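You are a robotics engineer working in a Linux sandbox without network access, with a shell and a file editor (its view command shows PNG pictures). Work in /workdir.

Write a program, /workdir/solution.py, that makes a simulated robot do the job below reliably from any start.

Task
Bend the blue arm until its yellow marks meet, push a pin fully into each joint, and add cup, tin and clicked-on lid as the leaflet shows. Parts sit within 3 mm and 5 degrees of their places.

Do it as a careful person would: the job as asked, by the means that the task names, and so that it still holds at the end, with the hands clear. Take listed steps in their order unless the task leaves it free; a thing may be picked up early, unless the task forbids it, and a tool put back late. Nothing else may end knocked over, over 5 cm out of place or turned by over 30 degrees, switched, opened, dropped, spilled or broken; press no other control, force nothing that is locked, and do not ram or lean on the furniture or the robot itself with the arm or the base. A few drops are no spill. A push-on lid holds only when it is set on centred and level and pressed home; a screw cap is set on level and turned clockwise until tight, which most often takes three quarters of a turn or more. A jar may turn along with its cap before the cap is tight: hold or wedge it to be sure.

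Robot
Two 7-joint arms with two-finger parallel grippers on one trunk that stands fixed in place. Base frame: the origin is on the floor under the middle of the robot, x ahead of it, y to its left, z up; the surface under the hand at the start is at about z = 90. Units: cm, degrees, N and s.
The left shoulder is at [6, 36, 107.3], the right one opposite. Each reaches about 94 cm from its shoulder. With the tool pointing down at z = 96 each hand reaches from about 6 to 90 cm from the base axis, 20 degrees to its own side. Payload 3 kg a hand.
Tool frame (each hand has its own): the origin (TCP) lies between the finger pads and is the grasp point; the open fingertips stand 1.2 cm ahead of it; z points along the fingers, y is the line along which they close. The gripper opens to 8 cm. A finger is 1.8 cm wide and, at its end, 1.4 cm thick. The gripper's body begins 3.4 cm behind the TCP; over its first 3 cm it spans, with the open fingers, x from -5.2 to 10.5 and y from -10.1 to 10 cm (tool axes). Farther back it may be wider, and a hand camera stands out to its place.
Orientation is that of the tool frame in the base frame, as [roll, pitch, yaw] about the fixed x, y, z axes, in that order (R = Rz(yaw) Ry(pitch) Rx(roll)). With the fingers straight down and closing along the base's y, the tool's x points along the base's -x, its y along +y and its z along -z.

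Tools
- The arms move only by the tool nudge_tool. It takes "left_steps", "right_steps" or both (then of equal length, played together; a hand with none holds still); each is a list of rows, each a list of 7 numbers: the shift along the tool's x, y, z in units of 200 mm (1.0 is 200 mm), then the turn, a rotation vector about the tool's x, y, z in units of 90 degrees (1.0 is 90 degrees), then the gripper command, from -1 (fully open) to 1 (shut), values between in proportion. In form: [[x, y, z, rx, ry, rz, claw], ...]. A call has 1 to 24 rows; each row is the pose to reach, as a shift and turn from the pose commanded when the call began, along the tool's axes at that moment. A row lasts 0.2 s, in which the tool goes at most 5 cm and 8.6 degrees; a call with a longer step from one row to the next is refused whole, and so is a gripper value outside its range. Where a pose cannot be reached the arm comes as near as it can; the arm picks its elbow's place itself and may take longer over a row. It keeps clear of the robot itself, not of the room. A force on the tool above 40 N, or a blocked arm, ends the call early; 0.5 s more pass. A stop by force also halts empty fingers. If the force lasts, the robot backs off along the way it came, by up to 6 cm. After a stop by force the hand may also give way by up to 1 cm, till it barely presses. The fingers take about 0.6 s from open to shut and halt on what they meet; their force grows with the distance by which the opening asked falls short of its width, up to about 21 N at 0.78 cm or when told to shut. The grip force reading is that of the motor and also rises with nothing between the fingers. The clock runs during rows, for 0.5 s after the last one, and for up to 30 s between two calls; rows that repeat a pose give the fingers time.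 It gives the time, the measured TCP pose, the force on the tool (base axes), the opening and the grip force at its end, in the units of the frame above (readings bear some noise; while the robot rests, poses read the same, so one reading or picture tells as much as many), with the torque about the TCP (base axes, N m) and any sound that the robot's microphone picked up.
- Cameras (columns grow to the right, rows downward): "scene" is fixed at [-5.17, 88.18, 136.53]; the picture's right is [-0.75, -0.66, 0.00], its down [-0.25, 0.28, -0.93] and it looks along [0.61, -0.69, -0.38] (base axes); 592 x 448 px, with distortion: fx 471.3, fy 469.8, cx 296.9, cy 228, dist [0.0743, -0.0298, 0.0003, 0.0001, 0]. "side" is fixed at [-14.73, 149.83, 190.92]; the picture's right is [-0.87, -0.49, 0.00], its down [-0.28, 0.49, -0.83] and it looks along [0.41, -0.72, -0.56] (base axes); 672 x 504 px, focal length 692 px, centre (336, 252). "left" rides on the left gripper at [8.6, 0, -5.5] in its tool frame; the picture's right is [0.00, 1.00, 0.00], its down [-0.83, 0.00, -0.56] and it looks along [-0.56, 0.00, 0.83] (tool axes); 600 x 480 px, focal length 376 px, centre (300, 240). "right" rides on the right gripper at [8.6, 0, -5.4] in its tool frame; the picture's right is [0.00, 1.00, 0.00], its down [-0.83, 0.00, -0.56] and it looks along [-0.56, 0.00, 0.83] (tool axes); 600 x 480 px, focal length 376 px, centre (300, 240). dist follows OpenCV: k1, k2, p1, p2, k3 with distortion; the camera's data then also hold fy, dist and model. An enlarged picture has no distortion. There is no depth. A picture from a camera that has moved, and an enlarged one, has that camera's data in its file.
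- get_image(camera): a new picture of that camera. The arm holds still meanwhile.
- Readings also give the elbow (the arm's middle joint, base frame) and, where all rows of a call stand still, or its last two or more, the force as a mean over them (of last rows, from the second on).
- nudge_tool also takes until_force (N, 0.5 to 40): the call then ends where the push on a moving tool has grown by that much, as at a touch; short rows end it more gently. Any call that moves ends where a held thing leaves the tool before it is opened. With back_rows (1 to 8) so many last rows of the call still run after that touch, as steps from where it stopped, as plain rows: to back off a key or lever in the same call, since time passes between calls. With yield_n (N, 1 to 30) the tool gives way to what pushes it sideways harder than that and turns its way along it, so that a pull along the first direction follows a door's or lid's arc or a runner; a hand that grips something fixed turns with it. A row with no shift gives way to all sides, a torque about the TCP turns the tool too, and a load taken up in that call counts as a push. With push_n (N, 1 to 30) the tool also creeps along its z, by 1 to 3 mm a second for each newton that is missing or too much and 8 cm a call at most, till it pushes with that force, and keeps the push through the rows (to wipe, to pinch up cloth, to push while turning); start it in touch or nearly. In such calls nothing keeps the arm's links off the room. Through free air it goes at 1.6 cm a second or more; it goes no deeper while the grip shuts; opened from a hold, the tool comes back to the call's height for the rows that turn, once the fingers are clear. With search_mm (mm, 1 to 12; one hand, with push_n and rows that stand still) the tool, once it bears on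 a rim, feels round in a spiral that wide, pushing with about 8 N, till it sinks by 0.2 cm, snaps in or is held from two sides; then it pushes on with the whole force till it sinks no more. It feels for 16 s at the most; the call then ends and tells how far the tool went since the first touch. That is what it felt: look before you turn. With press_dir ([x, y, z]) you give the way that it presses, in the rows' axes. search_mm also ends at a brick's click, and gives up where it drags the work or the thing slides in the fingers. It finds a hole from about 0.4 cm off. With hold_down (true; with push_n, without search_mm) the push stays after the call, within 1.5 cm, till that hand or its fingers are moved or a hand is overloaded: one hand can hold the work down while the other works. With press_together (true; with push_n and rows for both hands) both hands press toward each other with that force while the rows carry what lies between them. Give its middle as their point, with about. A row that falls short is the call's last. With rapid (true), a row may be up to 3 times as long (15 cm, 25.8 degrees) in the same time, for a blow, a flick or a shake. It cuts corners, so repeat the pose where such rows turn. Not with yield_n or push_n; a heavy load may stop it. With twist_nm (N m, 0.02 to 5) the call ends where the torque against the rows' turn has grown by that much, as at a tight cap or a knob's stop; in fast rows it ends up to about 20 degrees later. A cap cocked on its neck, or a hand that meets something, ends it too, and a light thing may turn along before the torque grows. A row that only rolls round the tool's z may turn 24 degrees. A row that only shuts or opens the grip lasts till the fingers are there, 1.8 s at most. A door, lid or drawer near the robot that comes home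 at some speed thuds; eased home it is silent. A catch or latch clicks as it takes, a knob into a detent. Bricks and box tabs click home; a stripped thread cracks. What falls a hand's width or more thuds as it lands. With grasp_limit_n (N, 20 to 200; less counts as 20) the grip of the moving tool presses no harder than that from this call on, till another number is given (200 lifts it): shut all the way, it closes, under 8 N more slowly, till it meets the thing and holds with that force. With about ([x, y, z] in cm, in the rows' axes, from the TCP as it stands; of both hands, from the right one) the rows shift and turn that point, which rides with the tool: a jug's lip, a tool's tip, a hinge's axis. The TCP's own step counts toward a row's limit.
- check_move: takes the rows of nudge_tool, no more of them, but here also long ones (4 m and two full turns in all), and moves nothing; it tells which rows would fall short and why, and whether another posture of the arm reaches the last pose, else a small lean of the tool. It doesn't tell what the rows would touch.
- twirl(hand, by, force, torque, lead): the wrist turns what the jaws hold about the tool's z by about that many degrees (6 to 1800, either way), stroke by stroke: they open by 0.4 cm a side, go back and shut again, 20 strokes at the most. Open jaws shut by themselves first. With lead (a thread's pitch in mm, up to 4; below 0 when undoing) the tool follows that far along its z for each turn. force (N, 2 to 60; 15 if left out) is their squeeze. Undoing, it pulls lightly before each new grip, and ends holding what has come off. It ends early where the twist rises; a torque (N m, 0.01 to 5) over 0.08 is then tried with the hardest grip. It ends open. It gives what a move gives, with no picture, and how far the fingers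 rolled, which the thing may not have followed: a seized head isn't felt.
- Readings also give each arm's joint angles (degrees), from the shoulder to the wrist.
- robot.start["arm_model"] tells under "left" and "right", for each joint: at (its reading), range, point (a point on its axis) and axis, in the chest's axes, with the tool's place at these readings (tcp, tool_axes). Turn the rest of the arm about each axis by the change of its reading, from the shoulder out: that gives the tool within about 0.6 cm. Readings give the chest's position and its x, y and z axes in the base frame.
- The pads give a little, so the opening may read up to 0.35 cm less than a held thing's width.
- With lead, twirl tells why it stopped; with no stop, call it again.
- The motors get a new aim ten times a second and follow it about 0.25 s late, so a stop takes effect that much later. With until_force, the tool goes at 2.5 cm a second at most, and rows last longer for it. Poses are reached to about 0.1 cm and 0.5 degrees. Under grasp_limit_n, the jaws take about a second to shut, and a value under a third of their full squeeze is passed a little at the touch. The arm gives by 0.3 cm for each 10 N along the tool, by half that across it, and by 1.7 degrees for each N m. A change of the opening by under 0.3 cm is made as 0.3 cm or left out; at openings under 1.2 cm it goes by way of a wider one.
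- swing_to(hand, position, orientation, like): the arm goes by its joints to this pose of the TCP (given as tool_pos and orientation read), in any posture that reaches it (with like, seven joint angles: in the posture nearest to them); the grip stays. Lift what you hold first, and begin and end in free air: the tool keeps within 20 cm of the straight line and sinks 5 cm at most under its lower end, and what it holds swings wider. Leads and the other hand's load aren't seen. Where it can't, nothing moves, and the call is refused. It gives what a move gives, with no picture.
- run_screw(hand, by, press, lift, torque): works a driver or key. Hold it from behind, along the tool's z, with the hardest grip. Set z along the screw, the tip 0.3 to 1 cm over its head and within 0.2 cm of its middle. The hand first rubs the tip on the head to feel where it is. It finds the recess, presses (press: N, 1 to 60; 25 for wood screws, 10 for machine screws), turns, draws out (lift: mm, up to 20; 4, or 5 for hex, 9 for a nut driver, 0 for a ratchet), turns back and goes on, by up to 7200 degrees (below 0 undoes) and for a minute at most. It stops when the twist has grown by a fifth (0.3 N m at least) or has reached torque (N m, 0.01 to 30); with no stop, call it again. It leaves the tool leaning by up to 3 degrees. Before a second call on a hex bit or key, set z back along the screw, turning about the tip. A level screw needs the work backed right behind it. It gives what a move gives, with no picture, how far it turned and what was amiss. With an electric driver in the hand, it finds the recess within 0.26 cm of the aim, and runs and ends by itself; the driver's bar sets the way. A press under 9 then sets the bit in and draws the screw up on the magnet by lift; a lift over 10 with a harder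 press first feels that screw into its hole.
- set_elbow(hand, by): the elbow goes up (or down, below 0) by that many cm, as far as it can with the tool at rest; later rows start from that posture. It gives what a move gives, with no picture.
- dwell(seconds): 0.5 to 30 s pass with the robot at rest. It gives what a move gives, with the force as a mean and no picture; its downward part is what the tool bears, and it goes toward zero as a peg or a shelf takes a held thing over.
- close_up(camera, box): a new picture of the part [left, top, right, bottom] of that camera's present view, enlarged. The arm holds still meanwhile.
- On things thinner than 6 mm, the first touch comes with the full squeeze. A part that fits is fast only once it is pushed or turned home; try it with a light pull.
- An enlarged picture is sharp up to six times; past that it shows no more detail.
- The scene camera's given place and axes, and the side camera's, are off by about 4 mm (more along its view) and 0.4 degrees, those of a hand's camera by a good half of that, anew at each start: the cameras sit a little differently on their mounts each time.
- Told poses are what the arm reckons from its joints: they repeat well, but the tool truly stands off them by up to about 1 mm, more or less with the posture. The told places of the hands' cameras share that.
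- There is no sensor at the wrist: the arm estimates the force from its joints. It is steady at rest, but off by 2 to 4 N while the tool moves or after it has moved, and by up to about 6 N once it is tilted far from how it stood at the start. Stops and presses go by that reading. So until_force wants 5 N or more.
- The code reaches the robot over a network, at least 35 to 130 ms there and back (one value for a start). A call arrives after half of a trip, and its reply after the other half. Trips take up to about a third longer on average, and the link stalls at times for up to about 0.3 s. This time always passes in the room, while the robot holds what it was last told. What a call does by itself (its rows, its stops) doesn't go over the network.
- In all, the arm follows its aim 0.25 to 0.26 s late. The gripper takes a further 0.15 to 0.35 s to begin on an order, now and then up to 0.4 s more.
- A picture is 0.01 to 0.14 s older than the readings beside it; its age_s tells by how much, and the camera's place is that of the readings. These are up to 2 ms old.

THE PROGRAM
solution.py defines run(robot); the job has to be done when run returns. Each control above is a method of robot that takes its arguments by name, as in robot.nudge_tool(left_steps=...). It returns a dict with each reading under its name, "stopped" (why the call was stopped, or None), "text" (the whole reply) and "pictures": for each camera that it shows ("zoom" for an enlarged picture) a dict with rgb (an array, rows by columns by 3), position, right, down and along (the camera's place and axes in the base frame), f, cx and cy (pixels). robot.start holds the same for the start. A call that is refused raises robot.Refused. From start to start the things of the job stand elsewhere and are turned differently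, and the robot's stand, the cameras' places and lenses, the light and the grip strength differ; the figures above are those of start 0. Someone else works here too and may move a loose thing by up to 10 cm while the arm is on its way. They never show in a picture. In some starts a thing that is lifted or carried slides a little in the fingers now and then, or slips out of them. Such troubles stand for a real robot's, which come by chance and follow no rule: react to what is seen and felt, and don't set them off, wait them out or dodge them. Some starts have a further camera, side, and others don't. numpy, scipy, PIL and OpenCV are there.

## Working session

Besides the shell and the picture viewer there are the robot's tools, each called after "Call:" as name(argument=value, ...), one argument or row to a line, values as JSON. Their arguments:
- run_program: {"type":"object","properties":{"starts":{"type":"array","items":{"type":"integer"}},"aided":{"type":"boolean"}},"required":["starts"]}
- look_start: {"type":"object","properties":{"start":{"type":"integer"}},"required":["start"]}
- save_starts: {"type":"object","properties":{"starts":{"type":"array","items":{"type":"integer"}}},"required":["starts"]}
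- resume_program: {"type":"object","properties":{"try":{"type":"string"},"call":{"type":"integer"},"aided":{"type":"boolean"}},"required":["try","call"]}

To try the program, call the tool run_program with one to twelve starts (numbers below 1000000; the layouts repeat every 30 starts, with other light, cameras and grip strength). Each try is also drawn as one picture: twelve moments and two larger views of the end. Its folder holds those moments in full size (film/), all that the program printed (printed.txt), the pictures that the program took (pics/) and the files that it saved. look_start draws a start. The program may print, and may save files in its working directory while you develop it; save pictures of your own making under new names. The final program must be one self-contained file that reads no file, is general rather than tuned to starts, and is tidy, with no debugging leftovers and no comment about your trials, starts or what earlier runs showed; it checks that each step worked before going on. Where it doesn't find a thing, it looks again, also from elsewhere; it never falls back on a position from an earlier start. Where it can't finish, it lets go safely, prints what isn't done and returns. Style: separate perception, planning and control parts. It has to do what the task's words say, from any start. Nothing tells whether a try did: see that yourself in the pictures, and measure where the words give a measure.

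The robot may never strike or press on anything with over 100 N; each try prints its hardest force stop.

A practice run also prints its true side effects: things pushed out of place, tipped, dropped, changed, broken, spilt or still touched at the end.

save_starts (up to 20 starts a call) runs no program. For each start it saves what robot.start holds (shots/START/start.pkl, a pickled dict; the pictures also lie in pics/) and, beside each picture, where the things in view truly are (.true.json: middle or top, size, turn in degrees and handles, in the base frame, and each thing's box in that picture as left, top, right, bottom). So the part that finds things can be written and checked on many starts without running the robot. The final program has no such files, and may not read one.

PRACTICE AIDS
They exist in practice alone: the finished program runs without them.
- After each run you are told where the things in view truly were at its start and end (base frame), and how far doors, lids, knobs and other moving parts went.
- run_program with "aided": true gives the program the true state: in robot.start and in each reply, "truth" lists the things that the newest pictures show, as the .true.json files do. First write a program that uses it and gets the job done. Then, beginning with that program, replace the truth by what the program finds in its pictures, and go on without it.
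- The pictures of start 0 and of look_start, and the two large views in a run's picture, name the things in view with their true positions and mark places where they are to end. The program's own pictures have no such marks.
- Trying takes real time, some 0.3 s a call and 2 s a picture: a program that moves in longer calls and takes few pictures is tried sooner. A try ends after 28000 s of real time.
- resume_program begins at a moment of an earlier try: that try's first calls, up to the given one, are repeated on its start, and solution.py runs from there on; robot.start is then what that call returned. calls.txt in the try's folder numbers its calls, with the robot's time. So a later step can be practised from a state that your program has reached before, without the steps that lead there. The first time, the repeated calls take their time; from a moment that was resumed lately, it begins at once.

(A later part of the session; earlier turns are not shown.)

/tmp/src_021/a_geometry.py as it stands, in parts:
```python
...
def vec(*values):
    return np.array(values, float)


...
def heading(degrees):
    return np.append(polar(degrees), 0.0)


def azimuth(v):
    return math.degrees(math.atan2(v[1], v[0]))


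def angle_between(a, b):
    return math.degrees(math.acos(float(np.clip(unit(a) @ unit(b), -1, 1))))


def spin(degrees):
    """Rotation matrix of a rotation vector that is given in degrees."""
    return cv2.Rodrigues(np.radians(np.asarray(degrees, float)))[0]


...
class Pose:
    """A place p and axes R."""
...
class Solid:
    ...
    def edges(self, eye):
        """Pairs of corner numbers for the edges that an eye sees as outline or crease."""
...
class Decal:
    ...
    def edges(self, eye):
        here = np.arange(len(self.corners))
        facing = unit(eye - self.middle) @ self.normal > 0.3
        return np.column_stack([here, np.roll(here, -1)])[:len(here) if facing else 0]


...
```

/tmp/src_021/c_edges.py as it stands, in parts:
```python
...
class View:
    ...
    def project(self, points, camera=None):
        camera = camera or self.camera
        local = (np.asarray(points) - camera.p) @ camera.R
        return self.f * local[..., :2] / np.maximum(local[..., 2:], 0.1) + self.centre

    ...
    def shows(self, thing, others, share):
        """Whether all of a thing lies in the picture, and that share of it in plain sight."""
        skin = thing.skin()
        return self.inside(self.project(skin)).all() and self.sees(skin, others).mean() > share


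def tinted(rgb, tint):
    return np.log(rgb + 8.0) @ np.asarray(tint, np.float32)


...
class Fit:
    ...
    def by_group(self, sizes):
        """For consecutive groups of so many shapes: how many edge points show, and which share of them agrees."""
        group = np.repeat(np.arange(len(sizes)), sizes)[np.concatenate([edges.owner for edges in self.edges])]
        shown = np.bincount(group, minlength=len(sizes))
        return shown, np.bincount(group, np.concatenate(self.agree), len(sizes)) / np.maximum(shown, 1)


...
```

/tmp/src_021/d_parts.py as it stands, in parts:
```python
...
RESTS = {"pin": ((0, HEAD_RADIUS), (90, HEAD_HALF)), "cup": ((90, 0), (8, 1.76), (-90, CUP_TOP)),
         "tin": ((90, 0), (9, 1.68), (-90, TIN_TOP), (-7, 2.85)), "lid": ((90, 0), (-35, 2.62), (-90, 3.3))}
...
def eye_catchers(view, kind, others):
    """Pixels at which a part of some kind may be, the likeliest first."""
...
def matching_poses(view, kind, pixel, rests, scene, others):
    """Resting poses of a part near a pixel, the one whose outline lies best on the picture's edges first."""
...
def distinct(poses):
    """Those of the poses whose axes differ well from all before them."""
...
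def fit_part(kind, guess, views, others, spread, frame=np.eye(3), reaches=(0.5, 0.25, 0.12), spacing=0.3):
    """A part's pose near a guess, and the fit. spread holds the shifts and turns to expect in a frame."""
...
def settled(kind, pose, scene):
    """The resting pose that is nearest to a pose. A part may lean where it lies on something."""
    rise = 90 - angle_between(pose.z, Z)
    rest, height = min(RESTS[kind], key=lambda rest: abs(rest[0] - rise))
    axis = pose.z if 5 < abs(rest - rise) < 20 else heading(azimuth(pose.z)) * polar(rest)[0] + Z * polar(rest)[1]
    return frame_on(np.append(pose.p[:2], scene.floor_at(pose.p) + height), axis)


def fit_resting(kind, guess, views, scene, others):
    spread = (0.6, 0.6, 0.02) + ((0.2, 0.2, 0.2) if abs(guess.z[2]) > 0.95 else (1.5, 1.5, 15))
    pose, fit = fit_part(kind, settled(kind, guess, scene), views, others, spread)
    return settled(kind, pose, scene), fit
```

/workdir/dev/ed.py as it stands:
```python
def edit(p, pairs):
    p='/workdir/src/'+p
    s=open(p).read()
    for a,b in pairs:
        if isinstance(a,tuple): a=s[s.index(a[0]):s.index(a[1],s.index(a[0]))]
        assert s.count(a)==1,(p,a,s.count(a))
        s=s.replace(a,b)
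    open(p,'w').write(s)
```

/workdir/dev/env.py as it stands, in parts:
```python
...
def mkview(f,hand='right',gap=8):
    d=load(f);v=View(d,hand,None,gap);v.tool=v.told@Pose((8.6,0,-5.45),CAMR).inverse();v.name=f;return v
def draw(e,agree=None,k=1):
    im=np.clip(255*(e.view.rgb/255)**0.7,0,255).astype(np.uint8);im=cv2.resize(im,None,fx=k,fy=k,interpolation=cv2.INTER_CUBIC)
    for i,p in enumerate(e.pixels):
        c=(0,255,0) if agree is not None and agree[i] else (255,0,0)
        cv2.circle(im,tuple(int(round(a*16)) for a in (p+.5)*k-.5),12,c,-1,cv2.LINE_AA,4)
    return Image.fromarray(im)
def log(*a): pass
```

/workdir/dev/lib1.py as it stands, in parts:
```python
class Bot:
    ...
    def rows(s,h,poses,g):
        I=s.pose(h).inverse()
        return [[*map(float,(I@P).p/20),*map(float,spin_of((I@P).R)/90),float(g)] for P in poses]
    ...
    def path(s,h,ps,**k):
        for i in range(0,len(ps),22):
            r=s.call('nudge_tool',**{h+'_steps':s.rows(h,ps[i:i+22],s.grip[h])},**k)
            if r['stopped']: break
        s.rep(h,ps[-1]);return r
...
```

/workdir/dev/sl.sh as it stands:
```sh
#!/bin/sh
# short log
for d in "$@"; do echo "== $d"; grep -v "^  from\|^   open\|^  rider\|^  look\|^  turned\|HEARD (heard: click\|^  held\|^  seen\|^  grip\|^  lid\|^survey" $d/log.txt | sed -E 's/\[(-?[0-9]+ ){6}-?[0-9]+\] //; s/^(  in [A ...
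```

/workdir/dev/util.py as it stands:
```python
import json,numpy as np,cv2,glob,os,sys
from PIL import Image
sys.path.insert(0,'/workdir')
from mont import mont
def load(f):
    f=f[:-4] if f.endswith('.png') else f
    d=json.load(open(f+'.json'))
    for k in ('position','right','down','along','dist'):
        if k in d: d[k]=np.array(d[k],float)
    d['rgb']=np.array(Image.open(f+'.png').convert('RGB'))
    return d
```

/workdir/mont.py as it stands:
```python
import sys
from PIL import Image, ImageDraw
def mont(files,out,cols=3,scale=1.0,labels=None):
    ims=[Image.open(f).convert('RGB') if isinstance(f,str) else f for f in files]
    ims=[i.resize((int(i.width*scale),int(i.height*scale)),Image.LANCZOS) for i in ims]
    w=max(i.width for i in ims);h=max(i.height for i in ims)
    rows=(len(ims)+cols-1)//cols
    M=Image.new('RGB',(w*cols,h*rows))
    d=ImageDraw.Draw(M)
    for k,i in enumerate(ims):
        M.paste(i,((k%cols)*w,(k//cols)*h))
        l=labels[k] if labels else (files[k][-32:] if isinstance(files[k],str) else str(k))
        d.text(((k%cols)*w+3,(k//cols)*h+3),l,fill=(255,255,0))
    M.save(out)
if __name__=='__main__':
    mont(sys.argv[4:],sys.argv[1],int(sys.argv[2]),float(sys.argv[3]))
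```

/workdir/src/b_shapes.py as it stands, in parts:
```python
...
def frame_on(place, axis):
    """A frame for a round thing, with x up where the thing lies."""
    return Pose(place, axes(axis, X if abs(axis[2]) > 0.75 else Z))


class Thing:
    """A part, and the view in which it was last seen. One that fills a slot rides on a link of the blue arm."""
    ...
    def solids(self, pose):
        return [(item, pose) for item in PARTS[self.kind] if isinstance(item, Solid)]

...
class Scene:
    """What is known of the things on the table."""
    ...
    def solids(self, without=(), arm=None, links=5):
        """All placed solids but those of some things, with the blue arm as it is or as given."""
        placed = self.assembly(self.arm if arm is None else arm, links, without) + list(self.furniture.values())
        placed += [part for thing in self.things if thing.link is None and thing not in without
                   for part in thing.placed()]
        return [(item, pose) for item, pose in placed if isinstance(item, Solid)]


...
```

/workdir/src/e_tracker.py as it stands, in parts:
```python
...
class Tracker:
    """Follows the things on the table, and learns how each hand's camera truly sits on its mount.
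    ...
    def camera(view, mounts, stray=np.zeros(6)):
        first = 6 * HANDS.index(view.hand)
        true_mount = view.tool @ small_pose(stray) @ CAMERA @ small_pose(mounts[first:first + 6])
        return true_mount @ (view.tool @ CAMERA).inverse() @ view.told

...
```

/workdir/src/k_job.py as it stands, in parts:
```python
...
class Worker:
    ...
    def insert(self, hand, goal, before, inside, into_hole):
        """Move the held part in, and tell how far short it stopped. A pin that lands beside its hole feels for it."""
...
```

View /tmp/m.png

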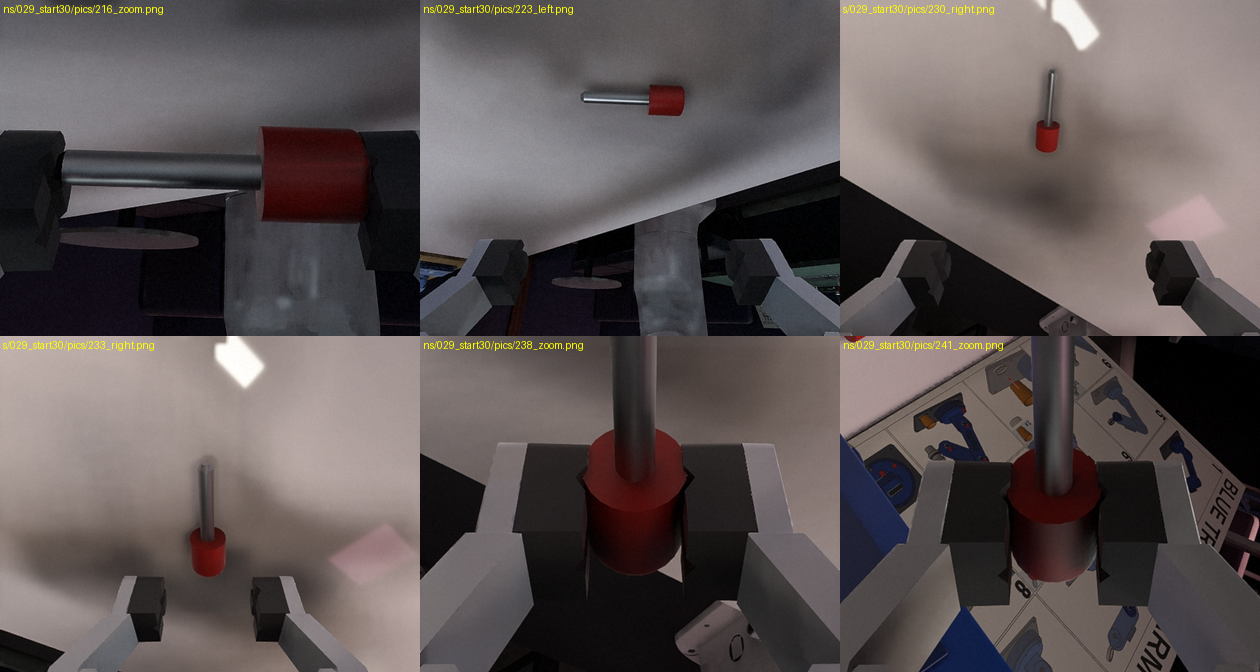

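```bash
cd /workdir; cat dev/env.py; cat runs/029_start30/pics/223_left.json; cat src/h_ways.py
```

```text
from util import *
import pickle
for f in sorted(glob.glob('/workdir/src/*.py')): exec(compile(open(f).read(),f,'exec'))
def start(s): return pickle.load(open(f'/workdir/shots/{s}/start.pkl','rb'))
def chains(s):
    st=start(s);ch=Pose(st['chest position'],np.array(st['chest axes']).T)
    return {h:Chain(st['arm_model'][h],ch) for h in HANDS}
CAMR=np.column_stack([[0,1,0],unit([-0.8265,0,-0.5629]),unit([-0.5629,0,0.8265])])
def mkview(f,hand='right',gap=8):
    d=load(f);v=View(d,hand,None,gap);v.tool=v.told@Pose((8.6,0,-5.45),CAMR).inverse();v.name=f;return v
def draw(e,agree=None,k=1):
    im=np.clip(255*(e.view.rgb/255)**0.7,0,255).astype(np.uint8);im=cv2.resize(im,None,fx=k,fy=k,interpolation=cv2.INTER_CUBIC)
    for i,p in enumerate(e.pixels):
        c=(0,255,0) if agree is not None and agree[i] else (255,0,0)
        cv2.circle(im,tuple(int(round(a*16)) for a in (p+.5)*k-.5),12,c,-1,cv2.LINE_AA,4)
    return Image.fromarray(im)
def log(*a): pass
{"position": [43.45, 7.12, 100.86], "right": [-0.7073, -0.7066, -0.0206], "down": [-0.374, 0.3494, 0.8591], "along": [-0.5998, 0.6154, -0.5114], "f": 376.0, "cx": 300.0, "cy": 240.0, "age_s": 0.038}

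# --------------------------------------------------------------------------
# Planning: ways to bend the joints
# --------------------------------------------------------------------------


class Grip:
    """Where the tool takes hold of a link: its pose in the link's frame, the width there and the solids touched."""

    def __init__(self, link, pose, width, touched, cost):
        self.link, self.pose, self.width, self.touched, self.cost = link, pose, width, touched, cost


def grip_poses(x, spot, side):
    """The two poses that come from one side onto a spot in a link's plane and close across that plane."""
    return [Pose(np.append(x, spot), axes(np.append(0, -polar(side)), np.append(0, polar(side + flip))))
            for flip in (90, -90)]


def arm_grips(link, touched, faces, along, places, edges):
    return [Grip(link, pose, faces[1] - faces[0] + 0.2, touched,
                 abs(lean) / 60 + abs(place - places[1]) / 8 + (edge - edges[0]) / 3)
            for place in places for edge in edges for lean in (-40, -20, 0, 20, 40)
            for pose in grip_poses(np.mean(faces), place * polar(along) + edge * polar(along - 90), along - 90 + lean)]


def ring_grips():
    """Grips across the wrist's ring. Those with the fingertips alone leave room for the tin."""
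    centre = Pose((*WRIST_RING[:2], 0))
    sides = [(side, 0.0) for side in (90, 98, 106, 113, 120, 130, 140)] + [(side, 0.7) for side in (150, 156, 162, 170, 180)]
    return [Grip(4, centre @ Pose(R=spin(Z * turn)) @ pose.backed(back), 5.1, LINKS[4][-1:],
                 abs(side - 120) / 60 + abs(turn) / 40)
            for side, back in sides for turn in (0, -12, 12, -25, 25, -40, 40) for pose in grip_poses(0, (0, 0), side)]


UPPER_GRIPS = arm_grips(2, LINKS[2][:1], FRONT, 110, (9, 11, 12.5), (1.0, 1.8))
FOREARM_GRIPS = arm_grips(3, LINKS[3][:2], BACK, 235, (6.5, 8, 9.5), (2.2, 2.9))
# For each joint, the sets of grips by which it can be bent.
GRIPS = ((FOREARM_GRIPS, UPPER_GRIPS), (UPPER_GRIPS,), (FOREARM_GRIPS,), (ring_grips(),))


def bend_ways(scene, joint, grips):
    """Ways that take hold of one link, turn a joint until its marks meet, and let go."""
    link, opening = grips[0].link, min(8.0, grips[0].width + 2.6)
    stages = []
    for angle in np.linspace(scene.arm[4 + joint], 0, 5):
        arm = with_angle(scene.arm, joint, angle)
        solids = scene.solids(arm=arm)
        stages.append((link_poses(arm)[link], [part for part in solids if part[0] not in grips[0].touched],
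                       [part for part in solids if part[0] in grips[0].touched]))

    def near(grip, stage, back=0.0):
        frame, others, touched = stages[stage]
        return Step((frame @ grip.pose).backed(back), opening, others, touched)

    def far(grip, stage):
        frame, others, touched = stages[stage]
        return Step((frame @ grip.pose).backed(9.0), opening, others + touched, room=SWING_ROOM)

    short_lever = joint == 0 and link == 2
    return [Way([far(grip, 0), near(grip, 0, 4.0)] + [near(grip, stage) for stage in range(5)]
                + [near(grip, 4, 4.0), far(grip, 4)], grip.cost + 1.5 * short_lever, grip, link) for grip in grips]


# --------------------------------------------------------------------------
# Planning: ways to pick parts up and to put them in
# --------------------------------------------------------------------------

ROLLS = range(0, 360, 15)
RISE, AWAY = 2.5, 7.5
# How far above its seat the lid comes to rest before it is pressed.
LID_PROUD = 0.3


class Hold:
    """A part's frame in the tool's, its width between the fingers, and whether it can be put in so."""

    def __init__(self, kind, seat, width, cost, fitting=True):
        self.kind, self.seat, self.width, self.cost, self.fitting = kind, seat, width, cost, fitting
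        self.opening = min(8.0, width + (1.8 if kind == "pin" else 2.4))
        self.load = np.array([(*seat(Z * z), radius) for z, radius in BULK[kind]])

    def seated(self, seat):
        return Hold(self.kind, seat, self.width, self.cost, self.fitting)

    def fits(self, gap):
        return self.width - 0.45 < gap < self.width + 0.4

    def tool_for(self, pose, roll):
        return pose @ Pose(R=spin(Z * roll)) @ self.seat.inverse()


def leaning(lean):
    """The directions down and level, in the frame of a tool that leans with its camera low."""
    turn = spin(Y * lean)
    return turn @ Z, turn @ X


def pin_holds():
    """Holds across the head, across the shaft and from end to end, just clear of the table."""
    holds = []
    for lean in (-45, -30, -15, 0, 15, 30):
        down, level = leaning(lean)
        line = fingertip(down) - 0.57 * down + level * np.linspace(-2, 2, 161)[:, None]
        spot = line[finger_solids(0)[0].clearance(line + 0.5 * Y) < 0].mean(0)
        for sign in (1, -1):
            for axis, place, width, cost in ((sign * level, 0.0, 1.6, 0.0), (sign * level, 2.9, 0.6, 0.6),
                                             (sign * Y, 1.8, 5.4, 0.8)):
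                fitting = place == 0 and axis[2] > -0.01
                holds.append(Hold("pin", Pose(spot - place * axis, axes(axis, -down)), width,
                                  cost + abs(lean) / 90 + 0.5 * (axis[0] > 0 and fitting), fitting))
    return holds


def vessel_holds(kind, places):
    """Holds from above and from the side at places (height, width, cost) along the axis."""
    holds = []
    for (height, width, cost), lean in itertools.product(places, (0, 20, 41, 46, -20, -45, -65, -90)):
        down, level = leaning(lean)
        seat = Pose(down * (height + fingertip(down) @ down), axes(-down, level))
        holds.append(Hold(kind, seat, width, cost + abs(lean) / 60))
    return holds


HOLDS = {"pin": pin_holds(), "tin": vessel_holds("tin", [(4.75, 4.0, 0.0)]),
         "lid": vessel_holds("lid", [(2.15, 1.76, 0.0)]), "cup": vessel_holds("cup", [(3.2, 5.0, 0.0)])}


class Goal:
    """Where a part is to go, the direction and length of its last run, and the slot and link that take it."""

    def __init__(self, pose, way, run, slot=None, link=None, cost=0.0):
        self.pose, self.way, self.run, self.slot, self.link, self.cost = pose, way, run, slot, link, cost


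# The places for the parts, in the leaflet's order.
SLOTS = tuple(f"{joint} pin" for joint in JOINTS) + ("tin", "lid", "cup")


def slot_goal(scene, slot):
    frames = link_poses(scene.arm)
    if slot == "cup":
        return Goal(frame_on(frames[0](np.append(CUP_RING[:2], PLATE_TOP)), Z), -Z, 2.0, slot, 0)
    if slot in ("tin", "lid"):
        foot, run = (0.0, TIN_FLANGE + 1.2) if slot == "tin" else (LID_FOOT, 2.6)
        up = frames[4].z
        return Goal(frame_on(frames[4](WRIST_RING) + (foot - TIN_FLANGE) * up, up), -up, run, slot, 4)
    link, mouth, way = HOLES[SLOTS.index(slot)]
    way = frames[link].R @ way
    return Goal(frame_on(frames[link](mouth) - HEAD_HALF * way, way), way, SHAFT + 1.0, slot, link)


def standing_proud(scene, slot):
    """How far the part in a slot stands out of its seat; inf where there is none."""
    thing, goal = scene.filler(slot), slot_goal(scene, slot)
    return (goal.pose.p - thing.pose.p) @ goal.way if thing else np.inf


def sinking(arm, tool):
    """The blue arm's values once a load on its ring has used up the play, and the poses that follow the ring there."""
    sunk = np.concatenate([arm[:5], np.full(3, PLAY)])
    seat = link_poses(arm)[4].inverse() @ tool
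    return sunk, [link_poses(values)[4] @ seat for values in np.linspace(arm, sunk, 5)[1:]]


def table_goals(scene, thing, count):
    """Free places on the table, near the thing and far from all else, to lay or stand it on."""
    spots = balls(np.arange(36, 56, 3), np.arange(max(-45, scene.arm[1] - 55), min(45, scene.arm[1] + 33), 3), (TABLE + 2,), 0)
    room = clearance(spots[:, None], scene.solids([thing]), 11.0)
    costs = 0.5 * (11 - room) + 0.02 * np.linalg.norm(spots[:, :3] - thing.pose.p, axis=1)
    costs += 0.02 * np.abs(spots[:, 0] - 45)
    goals = []
    for _ in range(count):
        spot, cost = spots[costs.argmin(), :3], costs.min()
        costs = np.where(np.linalg.norm(spots[:, :3] - spot, axis=1) < 13, np.inf, costs)
        if thing.kind == "pin":
            goals += [Goal(frame_on(spot + Z * (HEAD_RADIUS - 2) - 1.8 * heading(turn), heading(turn)), -Z, RISE,
                           cost=cost) for turn in range(0, 360, 45)]
        else:
            goals.append(Goal(frame_on(spot - 2 * Z, Z), -Z, RISE, cost=cost))
    return goals


def ways_out(way, tool):
    """Directions in which a hand may leave after backing out against the given way, with their cost."""
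    return [(-way, 0.0), (unit(-way - 1.2 * tool.z), 0.15), (unit(-way - X + 0.3 * Z), 0.4)]


def in_sight(tool, point):
    """Whether a hand's camera has a point well within its picture."""
    across, down, along = (tool @ CAMERA).inverse()(point)
    return abs(across) < 0.6 * along and -0.45 * along < down < 0.3 * along


def pick_ways(scene, thing, holds, only=None):
    """Ways that come down on a thing, take it and lift it."""
    others, own = scene.solids([thing]), thing.solids(thing.pose)
    everything, middle = others + own, thing.middle
    ways = []
    for hold, roll in itertools.product(holds, [only[0]] if only else ROLLS):
        grip = hold.tool_for(thing.pose, roll)
        if grip.z[2] < 0.1 and abs(grip.R[2, 1]) < 0.4:
            raised = grip.shifted(RISE * Z)
            for exit_, (out, cost) in enumerate(ways_out(-Z, grip)):
                if not only or exit_ == only[1]:
                    clear = raised.shifted(AWAY * out)
                    steps = [Step(clear, hold.opening, everything, room=SWING_ROOM),
                             Step(raised, hold.opening, others, own), Step(grip, hold.opening, others, own),
                             Step(raised, hold.width, others, load=hold.load),
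                             Step(clear, hold.width, others, load=hold.load, room=SWING_ROOM)]
                    cost += hold.cost + 2 * abs(grip.R[2, 1]) + (not in_sight(clear, middle))
                    way = Way(steps, cost, (roll, exit_), hold)
                    way.thing, way.hold, way.goal = thing, hold, None
                    ways.append(way)
    return ways


def pressing_pose(tool, goal):
    """The pose in which the leading edge of the shut fingers lies on the head of a seated pin."""
    return Pose(goal.pose(-HEAD_HALF * Z) - tool.R @ fingertip(goal.way @ tool.R), tool.R)


def place_ways(scene, thing, holds, goal, only=None):
    """Ways that bring a held thing to a goal and leave it there.

    A pin is left standing proud in its hole and is then pressed home with the fingertips.
    """
    others, own = scene.solids([thing]), thing.solids(goal.pose)
    pressed = thing.kind == "pin" and goal.slot is not None
    prouds = (1.0, 1.5, 2.0) if pressed else {"lid": (LID_PROUD,), None: (0.0, 0.25, 0.6, 1.5)}.get(goal.slot, (0.0,))
    ways = []
    for hold, roll in itertools.product(holds, [only[0]] if only else ROLLS):
        home = hold.tool_for(goal.pose, roll)
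        if home.z[2] > 0.1 or (goal.slot is None and abs(home.R[2, 1]) > 0.4):
            continue
        before = home.shifted(-goal.run * goal.way)
        for (exit_, (out, cost)), proud in itertools.product(enumerate(ways_out(goal.way, home)), prouds):
            if only and exit_ != only[1]:
                continue
            clear = before.shifted((AWAY - 2.0) * out)
            steps = [Step(clear, hold.width, others, load=hold.load, room=SWING_ROOM),
                     Step(before, hold.width, others, load=hold.load),
                     Step(home.shifted(-proud * goal.way), hold.opening, others)]
            if pressed:
                press = pressing_pose(home, goal)
                steps += [Step(press.shifted(-(proud + 1.0) * goal.way), hold.opening, others),
                          Step(press, 0.0, others)]
            gap = 0.0 if pressed else hold.opening
            steps += [Step(before, gap, others, own), Step(clear, gap, others + own, room=SWING_ROOM)]
            way = Way(steps, goal.cost + cost + (0.5 if pressed else 2.0) * proud, (roll, exit_, proud), hold)
            way.thing, way.hold, way.goal = thing, hold, goal
            ways.append(way)
    return ways


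def press_ways(scene, goal, only=None):
    """Ways for the shut fingers to a pin that stands proud in its hole, and on until it is home."""
    pin = scene.filler(goal.slot)
    others, own = scene.solids([pin]), pin.solids(pin.pose)
    ways = []
    for lean, roll in [only] if only else itertools.product((-90, -60, -30, 0, 30, 45), ROLLS):
        press = pressing_pose(goal.pose @ Pose(R=spin(Z * roll) @ spin(Y * lean)), goal)
        behind = press.shifted(-(standing_proud(scene, goal.slot) + 1.0) * goal.way)
        for out, cost in ways_out(goal.way, press):
            steps = [Step(behind.shifted((AWAY - 2.0) * out), 0.0, others + own, room=SWING_ROOM),
                     Step(behind, 0.0, others + own), Step(press, 0.0, others)]
            ways.append(Way(steps, cost + abs(lean) / 120, (lean, roll)))
    return ways


class Pusher:
    """A tool that pushes things along the table with its lower fingertip, or with both shut."""

    def __init__(self, gap, tilt, lean, yaw):
        self.gap, self.cost = gap, abs(tilt) / 40 + abs(lean) / 60
        self.turn = spin(Z * yaw) @ spin(X * (180 + tilt)) @ spin(Y * lean)
        points = finger_balls(gap)[:, :3] @ self.turn.T
        self.tip = points[points[:, 2] < points[:, 2].min() + 1.0]

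    def behind(self, spot, way):
        """The tool's pose in which the tip, on its way, has just come to a spot."""
        path = axes(Z, way)
        ahead, across, up = (self.tip @ path).T
        return Pose(spot - path @ vec(ahead.max(), across.mean(), up.min()), self.turn)


# A pushing fingertip passes just over the table, or just over the blue arm's plate.
PUSH_HEIGHTS = (0.3, PLATE_TOP + 0.2)


def pusher_probes(scene, thing):
    """Ways that bring each kind of pusher to where a thing is, to tell which ones have room there."""
    others, spot = scene.solids([thing]), np.append(thing.pose.p[:2], TABLE + PUSH_HEIGHTS[1])
    hands = [(0.0, tilt) for tilt in (0, -20, 20)] + [(8.0, tilt) for tilt in (-12, 12, -25, 25, -40, 40)]
    pushers = [Pusher(gap, tilt, lean, yaw) for (gap, tilt), lean, yaw
               in itertools.product(hands, range(-45, 46, 15), range(0, 360, 15))]
    return [Way([Step(pusher.behind(spot, X), pusher.gap, others)], pusher.cost, pusher) for pusher in pushers]


def free_shifts(scene, thing):
    """Shifts along the table that a thing has room for, first those that bring it most into the open.

    A lying thing that is pushed aslant rolls off to the side.
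    """
    others, bulk, found = scene.solids([thing]), thing.bulk(), []
    for turn, length in itertools.product(range(0, 360, 18), (4, 7, 11)):
        shift = length * heading(azimuth(thing.pose.z) + turn)
        passed = bulk + np.linspace(0.1, 1, 10)[:, None, None] * np.append(shift, 0)
        x, y, _ = thing.middle + shift
        if x > AREA_X[0] + 5 and clearance(passed, others).min() > min(0.3, clearance(bulk, others) - 0.1):
            room = clearance(balls([x], [y], TABLE + vec(1, 7, 14, 21), 0)[:, None], others, 12.0)
            aslant = abs(polar(2 * turn)[1]) * (1 - thing.pose.z[2] ** 2)
            found.append((0.1 * length + 0.3 * shift[0] + 4 * aslant - room.clip(0, (4, 12, 12, 12)).sum(), shift))
    return [shift for _, shift in sorted(found, key=lambda pair: pair[0])]


def shove_ways(scene, thing, pushers, shift):
    """Ways that come down behind a thing and push it along the table. They are left as they were entered."""
    others, own, way = scene.solids([thing]), thing.solids(thing.pose), unit(shift)
    moved = thing.solids(thing.pose.shifted(shift))
    ahead, across, _ = ((thing.bulk()[:, :3] - thing.pose.p) @ axes(Z, way)).T
    radii = thing.bulk()[:, 3]
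    spot = thing.pose.p - way * ((radii - ahead)[np.abs(across) < radii + 1.2].max() + 0.6)
    ways = []
    for pusher, height in itertools.product(pushers, PUSH_HEIGHTS):
        start = pusher.behind(np.append(spot[:2], scene.floor_at(thing.pose.p) + height), way)
        raised, stroke = start.shifted(RISE * Z), shift + 0.6 * way
        for out, cost in ways_out(-Z, start):
            steps = [Step(raised.shifted(AWAY * out), pusher.gap, others + own, room=SWING_ROOM)]
            steps += [Step(pose, pusher.gap, others + own) for pose in (raised, start)]
            steps += [Step(start.shifted(share * stroke), pusher.gap, others) for share in (0.25, 0.5, 0.75)]
            steps += [Step(start.shifted(stroke), pusher.gap, others, moved)]
            ways.append(Way(steps, pusher.cost + cost + height, shift))
            ways[-1].thing = thing
    return ways


class Transfers:
    """Finds a pick and a place that go together, if need be by way of a free spot on the table."""

    def __init__(self, planner, scene, postures):
        self.planner, self.scene, self.postures = planner, scene, postures
        self.failures = collections.Counter()

    def best(self, hand, ways, keep, seeds=6):
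        """The cheapest reachable way for each hold."""
        distinct = {}
        for way in sorted(ways, key=lambda way: way.cost):
            distinct.setdefault((way.hold, way.goal, way.choice[0]), way)
        found = self.planner.reachable(hand, list(distinct.values()), self.postures(hand), keep, seeds)
        return {way.hold: way for way in reversed(found)}

    def picks(self, things, holds):
        """For each hand and hold, the cheapest way to pick up one of the things."""
        found = {}
        for thing in things:
            ways = self.planner.clear_ways(pick_ways(self.scene, thing, holds))
            for hand in HANDS:
                for hold, way in self.best(hand, ways, 24).items():
                    way.cost += 0.7 * self.failures[hold]
                    if (hand, hold) not in found or way.cost < found[hand, hold].cost:
                        found[hand, hold] = way
        return found

    def places(self, thing, holds, goals, hands=HANDS, room=1.0):
        """For each hand and hold, the cheapest way to bring the thing to one of the goals."""
        ways = [way for goal in goals for way in self.planner.clear_ways(
            [way.with_room(room) for way in place_ways(self.scene, thing, holds, goal)])]
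        return {(hand, hold): way for hand in hands for hold, way in self.best(hand, ways, 24).items()}

    @staticmethod
    def cheapest(picks, places):
        pairs = [(picks[key], places[key]) for key in picks if key in places]
        return min(pairs, key=lambda pair: pair[0].cost + pair[1].cost, default=None)

    def finals(self, thing, goal):
        """The ways in which a thing can be put in at its goal, and the holds that they use."""
        finals = self.places(thing, [hold for hold in HOLDS[thing.kind] if hold.fitting], [goal])
        return finals, list(dict.fromkeys(hold for _, hold in finals))

    def stops(self, thing, finals, useful):
        """Places on the table from which the thing can be taken to its goal, the cheapest first."""
        stops, lies = [], thing.pose
        for stop in table_goals(self.scene, thing, 3):
            thing.pose = stop.pose
            onward = self.cheapest(self.picks([thing], useful), finals)
            if onward:
                stop.cost += onward[0].cost + onward[1].cost
                stops.append(stop)
        thing.pose = lies
        return sorted(stops, key=lambda stop: stop.cost)[:8]

    def plan(self, things, goal):
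        """A pick and a place that bring one of the things to the goal, or at least nearer to it."""
        finals, useful = self.finals(things[0], goal)
        direct = self.cheapest(self.picks(things, useful), finals)
        cost = direct[0].cost + direct[1].cost if direct else np.inf
        if not finals or cost < 9:
            return direct
        firsts = sorted(self.picks(things, HOLDS[things[0].kind]).items(), key=lambda item: item[1].cost)
        for thing in dict.fromkeys(way.thing for _, way in firsts):
            mine = dict([(key, way) for key, way in firsts if way.thing is thing][:8])
            holds = list(dict.fromkeys(hold for _, hold in mine))
            pair = self.cheapest(mine, self.places(thing, holds, self.stops(thing, finals, useful)))
            if pair and pair[0].cost + pair[1].cost < cost + 1:
                return pair
        return direct

    def onward(self, hand, thing, hold, goals):
        """The cheapest way for a hand to bring what it holds to one of the goals, or None."""
        for room in (1.0, 0.4):
            for way in self.places(thing, [hold], goals, [hand], room).values():
                return way
        return None

    def shoves(self, thing):
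        """For each free shift that a hand can give a thing, the cheapest way to do so."""
        def reachable(ways, keep):
            ways = self.planner.clear_ways(ways)
            return sorted((way for hand in HANDS
                           for way in self.planner.reachable(hand, ways, self.postures(hand), keep, 6)),
                          key=lambda way: way.cost)

        pushers = list(dict.fromkeys(way.choice for way in reachable(pusher_probes(self.scene, thing), 300)))[:100]
        for shift in free_shifts(self.scene, thing):
            yield from reachable(shove_ways(self.scene, thing, pushers, shift), 30)[:1]

    def shove(self, thing):
        """A way to push a thing to where it can be picked up, or at least toward there; or None."""
        ways, lies = [], thing.pose
        for way in itertools.islice(self.shoves(thing), self.failures[thing], self.failures[thing] + 10):
            thing.pose = lies.shifted(way.choice)
            easy = any(pick.cost < 4 for pick in self.picks([thing], HOLDS[thing.kind]).values())
            thing.pose = lies
            if easy:
                return way
            ways.append(way)
        return ways[0] if ways else None
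```

```bash
cd /workdir/dev; cat > tf.py <<'E'
from env import *
v=mkview('/workdir/runs/029_start30/pics/223_left.png','left')
T=Tracker();sc=T.scene;sc.arm=vec(58.63,18.47,89.93,0,0,0,0,0)
T.mounts=vec(0.17,0.06,-0.11,-0.10,0.14,0.07,0.00,0.02,-0.11,-0.15,0.28,-0.05)
v.camera=T.camera(v,T.mounts)
for az in (45,225):
    th=Thing('pin',frame_on(vec(34.73,13.19,90.8),heading(az)))
    pose,fit=fit_resting('pin',th.pose,[v],sc,sc.solids())
    print(az,pose.p,pose.z,fit.quality,fit.count)
for px in eye_catchers(v,'pin',sc.solids()):
    ms=matching_poses(v,'pin',px,RESTS['pin'][:1],sc,sc.solids())
    print(px,[(round(azimuth(m.z))) for m in ms[:10]])
    for g in distinct(ms)[:4]:
        pose,fit=fit_resting('pin',g,[v],sc,sc.solids());print('  ',pose.p,azimuth(pose.z),fit.quality,fit.count)
E
python3 tf.py
```

```text
45 [34.94785719 12.94708874 90.8       ] [0.63858914 0.76954786 0.        ] 0.4931506849315068 36
225 [34.99348637 12.93650324 90.8       ] [-0.69937424 -0.71475567  0.        ] 0.5616438356164384 41
[352 143] [48, 36, 60, 24, -132, -144, -156, 72, -120, 12]
   [34.95909562 12.91398024 90.8       ] 51.340670486047756 0.547945205479452 40
   [34.98194832 12.92436021 90.8       ] -132.53497250497128 0.589041095890411 43
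   [35.12621472 12.95889607 90.8       ] 20.622314517102318 0.38961038961038963 30
   [35.00901971 13.06208921 90.8       ] -171.3680490498318 0.19718309859154928 14
```

```bash
cd /workdir/dev; cat >> tf.py <<'E'
import sys; sys.path.insert(0,'..')
from mont import mont
ims=[]
for az in (48,225):
    pose,fit=fit_resting('pin',frame_on(vec(34.95,12.93,90.8),heading(az)),[v],sc,sc.solids())
    print(fit.quality)
    ims.append(draw(fit.edges[0],fit.agree[0],4).crop((4*215,4*100,4*480,4*190)))
mont(ims,'/tmp/m.png',1)
E
python3 tf.py | tail -2
```

```text
0.547945205479452
0.589041095890411
```

View /tmp/m.png

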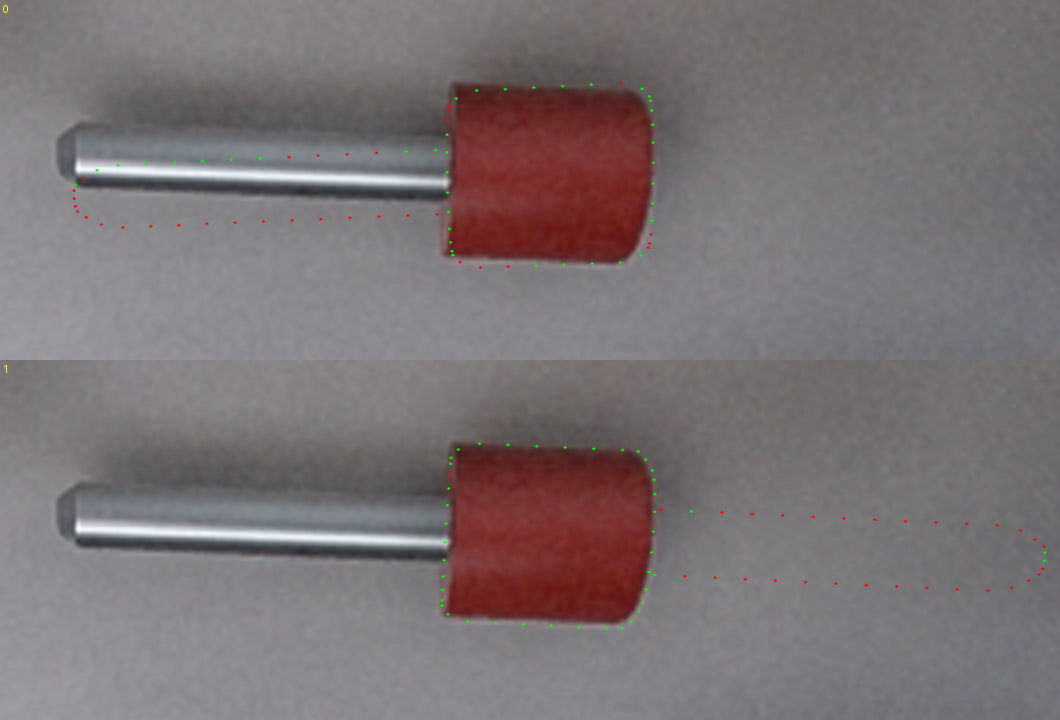

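```bash
cd /workdir; ls runs/029_start30/pics | grep -c true; ls runs/029_start30; ls dev; ls shots | head -30; ls shots/0/pics; cat dev/util.py | head -40
```

```text
0
calls.txt
film
film.png
log.txt
pics
printed.txt
solution.py
ba0.py
c1.py
c10.py
c11.py
c12.py
c13.py
c14.py
c15.py
c16.py
c2.py
c3.py
c4.py
c5.py
c6.py
c7.py
c8.py
c9.py
cam.npy
data.py
e1.py
e2.py
e3.py
e4.py
e5.py
e6.py
e7.py
e8.py
ed.py
env.py
fitpin.py
fitrev.py
fitshape.py
gen.py
handview.py
hard.txt
hardset.py
ik1.py
lib0.py
lib1.py
log.py
null1.py
ov.py
ov2.py
ov3.py
s_search.py
s_see.py
shape.json
shape0.py
sl.sh
t1.py
t2.py
t3.py
t4.py
tb.py
tc.py
tf.py
th.py
th1.py
th2.py
th3.py
th4.py
th5.py
tpick.py
tplan.py
tq.py
tr.py
tscene.py
util.py
v1.py
0
1
10
11
2
3
4
5
6
7
8
9
000_left.json
000_left.png
000_left.true.json
000_right.json
000_right.png
000_right.true.json
000_scene.json
000_scene.png
000_scene.true.json
000_side.json
000_side.png
000_side.true.json
import json,numpy as np,cv2,glob,os,sys
from PIL import Image
sys.path.insert(0,'/workdir')
from mont import mont
def load(f):
    f=f[:-4] if f.endswith('.png') else f
    d=json.load(open(f+'.json'))
    for k in ('position','right','down','along','dist'):
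        if k in d: d[k]=np.array(d[k],float)
    d['rgb']=np.array(Image.open(f+'.png').convert('RGB'))
    return d
```

```bash
cd /workdir/dev; python3 -c "
import json
d=json.load(open('../shots/0/pics/000_side.true.json'));print(type(d));print([t for t in (d if isinstance(d,list) else d['things']) if 'pin' in t['name']][:2])"
cat > tpin0.py <<'E'
from env import *
import re
def truth_pins(l):
    out={}
    for f in glob.glob(f'/workdir/shots/{l}/pics/*.true.json'):
        d=json.load(open(f))
        for t in (d if isinstance(d,list) else d['things']):
            if t['name'].endswith('locking pin') and abs(t['tilt']-90)<15:
                ax=heading(t['yaw']+90);c=np.array(t['centre'],float)
                out[tuple(np.round(c))]=frame_on(np.append((c-1.8*ax)[:2],c[2]),ax)
    return list(out.values())
data=[]
for run in sorted(glob.glob('/workdir/runs/02[3-9]_*')):
    if not os.path.exists(run+'/log.txt'): continue
    L=[l for l in open(run+'/log.txt') if l.startswith('survey')]
    if not L: continue
    arm,mounts=[np.array(x.split(),float) for x in re.findall(r'\[([^\]]*)\]',L[0])[:2]]
    pins=truth_pins(int(run.split('start')[1])%30)
    sc=Scene();sc.arm=arm
    for k,f in enumerate(sorted(glob.glob(run+'/pics/*_left.png')+glob.glob(run+'/pics/*_right.png'))):
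        if '/000_' in f: continue
        d=json.load(open(f[:-4]+'.json'))
        hand='left' if 'left' in f[-9:] else 'right'
        near=[p for p in pins if np.linalg.norm(p.p-d['position'])<30 or k<8]
        if not near: continue
        v=mkview(f,hand);v.camera=Tracker.camera(v,mounts)
        for p in near:
            th=Thing('pin',p)
            if v.shows(th,sc.solids(),0.8):
                px=v.project(p.p).round().astype(int)
                if tinted(v.rgb[px[1],px[0]],(1,-1,0))>0.6: data.append((f,hand,mounts,arm,p.p,p.z))
pickle.dump(data,open('/tmp/pins.pkl','wb'));print(len(data))
E
time python3 tpin0.py
```

```text
<class 'dict'>
[{'name': 'red locking pin', 'centre': [48.0, 55.5, 90.8], 'size': [1.6, 1.6, 5.4], 'yaw': 44.0, 'tilt': 90, 'foot_top_z': [90.0, 91.6], 'box': [294, 336, 303, 355]}, {'name': 'red locking pin', 'centre': [64.1, 44.1, 90.8], 'size': [1.6, 1.6, 5.4], 'yaw': 178.0, 'tilt': 90, 'foot_top_z': [90.0, 91.6], 'box': [258, 290, 275, 305]}]
407
real	0m18.832s
user	0m17.095s
sys	0m1.611s
```

```bash
cd /workdir/dev; cat > tpin1.py <<'E'
from env import *
data=pickle.load(open('/tmp/pins.pkl','rb'))
rng=np.random.default_rng(0);rows=[]
for f,hand,mounts,arm,p,z in data[::2]:
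    sc=Scene();sc.arm=arm;v=mkview(f,hand);v.camera=Tracker.camera(v,mounts);o=sc.solids()
    az=azimuth(z);q=p+np.append(rng.normal(0,0.2,2),0);r=[]
    for a in (az+rng.normal(0,5),az+180):
        pose,fit=fit_resting('pin',frame_on(q,heading(a)),[v],sc,o)
        n,s=fit.by_group([1,1]);r+=[fit.quality,s[0],s[1],n[1],angle_between(pose.z,z)]
    rows.append([np.linalg.norm(p-v.camera.p)]+r)
R=np.array(rows);np.set_printoptions(precision=2,suppress=True,linewidth=150)
for name,m in (('near',R[:,0]<31),('far',R[:,0]>=31)):
    print(name,m.sum())
    for k,l in zip(range(1,11),'q head shaft n err rq rhead rshaft rn rerr'.split()): print('  ',l,np.percentile(R[m,k],[0,2,5,10,25,50,75,90,95,98,100]))
E
time python3 tpin1.py
```

```text
near 80
   q [0.3  0.35 0.52 0.58 0.71 0.84 0.95 0.99 1.   1.   1.  ]
   head [0.07 0.43 0.7  0.75 0.85 0.97 1.   1.   1.   1.   1.  ]
   shaft [0.12 0.19 0.32 0.35 0.5  0.72 0.91 0.97 1.   1.   1.  ]
   n [13.  20.  20.  27.3 30.  32.  38.  40.  40.  40.  40. ]
   err [0.03 0.05 0.08 0.12 0.28 1.19 4.83 7.51 7.85 8.96 9.83]
   rq [0.15 0.26 0.37 0.46 0.5  0.53 0.58 0.61 0.7  0.88 0.89]
   rhead [0.19 0.41 0.58 0.8  0.9  0.95 1.   1.   1.   1.   1.  ]
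   rshaft [0.   0.   0.   0.   0.05 0.12 0.22 0.3  0.36 0.5  0.6 ]
   rn [10.   12.   19.95 30.9  32.   40.   40.   40.   40.   40.   40.  ]
   rerr [164.13 167.8  174.23 175.67 177.87 179.06 179.7  179.89 179.93 179.96 179.97]
far 124
   q [0.45 0.58 0.59 0.62 0.68 0.73 0.79 0.86 0.88 0.89 0.96]
   head [0.42 0.64 0.73 0.81 0.92 0.95 1.   1.   1.   1.   1.  ]
   shaft [0.   0.2  0.25 0.32 0.42 0.53 0.62 0.75 0.8  0.84 0.9 ]
   n [12.   23.46 30.   32.   32.   38.   40.   40.   40.   40.   40.  ]
   err [ 0.03  0.06  0.16  0.36  0.98  3.46  5.95  7.67  8.42  9.5  10.95]
   rq [0.28 0.37 0.42 0.43 0.49 0.51 0.56 0.59 0.66 0.78 0.95]
   rhead [0.39 0.64 0.73 0.78 0.88 0.93 1.   1.   1.   1.   1.  ]
   rshaft [0.   0.   0.   0.   0.03 0.05 0.12 0.2  0.31 0.34 0.5 ]
   rn [ 3.    8.92 26.15 29.   32.   34.   40.   40.   40.   40.   40.  ]
   rerr [170.17 171.67 172.43 173.39 175.66 177.41 179.02 179.61 179.76 179.9  179.98]
real	0m25.120s
user	0m24.879s
sys	0m0.400s
```

```bash
cd /workdir/dev; python3 - <<'E'
from ed import edit
edit('d_parts.py',[(('def fit_resting','@@END@@') if False else '''def fit_resting(kind, guess, views, scene, others):
    spread = (0.6, 0.6, 0.02) + ((0.2, 0.2, 0.2) if abs(guess.z[2]) > 0.95 else (1.5, 1.5, 15))
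    pose, fit = fit_part(kind, settled(kind, guess, scene), views, others, spread)
    return settled(kind, pose, scene), fit''','''def best_of(fits):
    return max(fits, key=lambda pair: pair[1].count * pair[1].quality)


def fit_resting(kind, guess, views, scene, others):
    """A resting pose near a guess. A pin's shaft is tried at several angles, as its gleam and shadow mislead."""
    lying = abs(guess.z[2]) < 0.95
    spread = (0.6, 0.6, 0.02) + ((1.5, 1.5, 15) if lying else (0.2, 0.2, 0.2))
    pose, fit = fit_part(kind, settled(kind, guess, scene), views, others, spread)
    if kind == "pin" and lying and fit.quality < 0.9:
        pose, fit = best_of([(pose, fit)] + [fit_part(kind, Pose(pose.p, spin(Z * turn) @ pose.R), views, others, spread,
                                                      reaches=(0.15, 0.1)) for turn in (-12, -6, 6, 12)])
    return settled(kind, pose, scene), fit''')])
E
time python3 tpin1.py
```

```text
near 80
   q [0.36 0.49 0.76 0.8  0.86 0.92 0.96 0.99 1.   1.   1.  ]
   head [0.07 0.51 0.83 0.85 0.97 1.   1.   1.   1.   1.   1.  ]
   shaft [0.4  0.47 0.53 0.63 0.76 0.85 0.94 0.97 1.   1.   1.  ]
   n [13.  20.  20.  27.3 30.  32.  38.5 40.  40.  40.  40. ]
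   err [ 0.02  0.04  0.05  0.07  0.15  0.34  0.97  2.99  3.68  5.89 13.  ]
   rq [0.16 0.34 0.46 0.5  0.52 0.55 0.59 0.67 0.73 0.9  0.91]
   rhead [0.22 0.49 0.84 0.9  0.93 1.   1.   1.   1.   1.   1.  ]
   rshaft [0.   0.   0.   0.   0.06 0.15 0.23 0.35 0.5  0.61 0.67]
   rn [11.  12.  21.9 30.9 32.  40.  40.  40.  40.  40.  40. ]
   rerr [174.22 174.47 175.87 176.89 178.18 178.98 179.63 179.88 179.93 179.96 180.  ]
far 124
   q [0.45 0.65 0.69 0.7  0.74 0.78 0.83 0.88 0.91 0.95 0.99]
   head [0.42 0.65 0.73 0.86 0.94 0.97 1.   1.   1.   1.   1.  ]
   shaft [0.33 0.36 0.41 0.47 0.53 0.6  0.7  0.78 0.85 0.92 0.97]
   n [16.   22.92 30.   31.   32.   38.   40.   40.   40.   40.   40.  ]
   err [ 0.02  0.06  0.09  0.21  0.73  2.7   5.37  6.57  7.57  8.19 15.37]
   rq [0.31 0.4  0.44 0.46 0.5  0.53 0.57 0.61 0.66 0.78 0.95]
   rhead [0.39 0.75 0.78 0.82 0.9  0.95 1.   1.   1.   1.   1.  ]
   rshaft [0.   0.   0.   0.   0.03 0.06 0.12 0.25 0.33 0.38 0.5 ]
   rn [ 3.    8.92 27.   28.   32.   34.   40.   40.   40.   40.   40.  ]
   rerr [167.14 169.78 170.72 172.34 174.02 176.43 178.17 179.16 179.51 179.77 179.87]
real	1m11.124s
user	1m10.681s
sys	0m0.585s
```

```bash
cd /workdir; grep -h "^  pressed" runs/02[5-9]*/log.txt | awk '{print $2,$3}' | sort | uniq -c | sort -k2,2 -k3,3n | awk '{printf "%s:%s(%s) ",$2,$3,$1}'; echo; sh dev/sl.sh runs/029_start33 | cut -c1-500; cat src/g_move_looks.py; grep -h "^survey" runs/029_start33/log.txt
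```

```text
False:-0.94(1) True:-0.13(1) True:-0.08(1) True:-0.06(1) True:-0.04(2) True:-0.03(2) True:-0.02(1) True:-0.01(4) True:0.00(1) True:0.01(4) True:0.02(1) True:0.03(3) True:0.04(8) True:0.05(2) True:0.06(4) True:0.07(2) True:0.08(5) True:0.09(4) True:0.10(3) True:0.11(3) True:0.12(7) True:0.13(1) True:0.14(4) True:0.15(3) True:0.16(1) True:0.17(1) True:0.18(1) True:0.19(2) True:0.21(2) True:0.22(1) True:0.23(1) True:0.25(1) True:0.29(1) 
== runs/029_start33
bend 0 left bend 1 left bend 2 right bend 2 right bend 3 right
pick pin [45.32 -18.54 90.80] right 1.06 [-0.97 -0.00 0.26] 1.60 (0 0) place pin 2.29 (225 1 1.00) [60.66 8.25 95.90] in False -0.04 pressed True 0.12
pick pin [44.80 11.57 90.80] right 1.12 [-0.97 -0.00 0.26] 1.60 (0 0) place pin 2.47 (300 0 1.50) [60.44 4.00 102.32] in False 0.01 pressed True 0.14
pick pin [50.25 18.11 90.80] right 0.75 [-1.00 -0.00 -0.00] 1.60 (0 0) place pin 1.93 (15 0 1.00) [60.46 -1.50 118.27] in False 0.03 pressed True -0.01
pick pin [73.65 30.57 90.80] left 1.72 [0.00 1.00 0.00] 5.40 (15 0) place pin 3.85 (30 0 0.00) [43.73 28.73 90.80] in False -0.05
pick pin [43.61 28.99 90.80] right 0.84 [-0.97 -0.00 0.26] 1.60 (0 0) place pin 2.04 (15 0 2.00) [60.67 -10.23 106.92] in True 1.90 felt 0.52 [-0.52 0.03 0.09] [-4.80 -1.60 -0.40] pressed True -0.01
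pick tin [69.43 -26.57 90.00] right 0.44 [-0.00 -0.00 -1.00] 4.00 (165 0) SETBACK the tin is not where it was SETBACK there is no place to look from SETBACK there is no place to look from SETBACK there is no place to look from SETBACK there is no place to look from SETBACK there is no place to look from SETBACK there is no place to look from SETBACK there is no place to look from SETBACK there is no place to look from SETBACK there is no place to look from SETBACK there is no place to look from 


# --------------------------------------------------------------------------
# Planning: where to look from
# --------------------------------------------------------------------------

# What the hands keep out of until the things on the table have been found.
UNKNOWN = [(box(45, 110, -60, 70, TABLE, TABLE + 31), Pose())]
# The first looks, each as the hand, the camera's place and the point it aims at.
SURVEY = (("right", vec(32, -42, 138), vec(56, -38, TABLE)), ("right", vec(36, -12, 138), vec(62, -4, TABLE)),
          ("right", vec(50, -28, 140), vec(78, 6, TABLE + 6)), ("left", vec(38, 14, 138), vec(68, 20, TABLE)),
          ("left", vec(52, 44, 141), vec(78, 18, TABLE + 4)), ("left", vec(34, 46, 138), vec(58, 38, TABLE)))


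def look_ways(eye, target, obstacles, hiders=()):
    """Poses of an open hand whose camera sees the target from near the given place."""
    frame, distance = axes_along(eye - target), np.linalg.norm(eye - target)
    ways = []
    for tilt, turn in [(0, 0)] + list(itertools.product((12, 25, 40), range(0, 360, 60))):
        out = frame @ spin(heading(turn) * tilt) @ Z
        place = target + distance * out
        if first_hit(hiders, place, (target - place)[None])[0][0] > 1 - 1.0 / distance:
            for roll in range(-135, 181, 45):
                camera = Pose(place, axes(-out, Y if abs(out[1]) < 0.9 else X) @ spin(Z * roll))
                step = Step(camera @ CAMERA.inverse(), 8.0, obstacles, room=SWING_ROOM)
                ways.append(Way([step], tilt / 8 + abs(roll) / 200))
    return ways
survey [63.61 3.56 89.97 0.07 30.15 30.12 -59.93 45.20] [-0.03 -0.09 -0.35 -0.07 0.05 0.03 0.21 0.17 -0.20 0.08 -0.12 -0.17] ((cup [56.78 -36.25 90.00]) (pin [45.43 -18.67 90.80]) (pin [44.95 11.51 90.80]) (pin [50.36 18.01 90.80]) (pin [73.54 30.47 90.80]) (tin [69.43 -26.52 90.00]) (lid [48.31 -37.69 90.00])) ((holder [60.00 26.00 90.00] 90.00) (leaflet [81.76 36.30 90.00] 3.00))
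```

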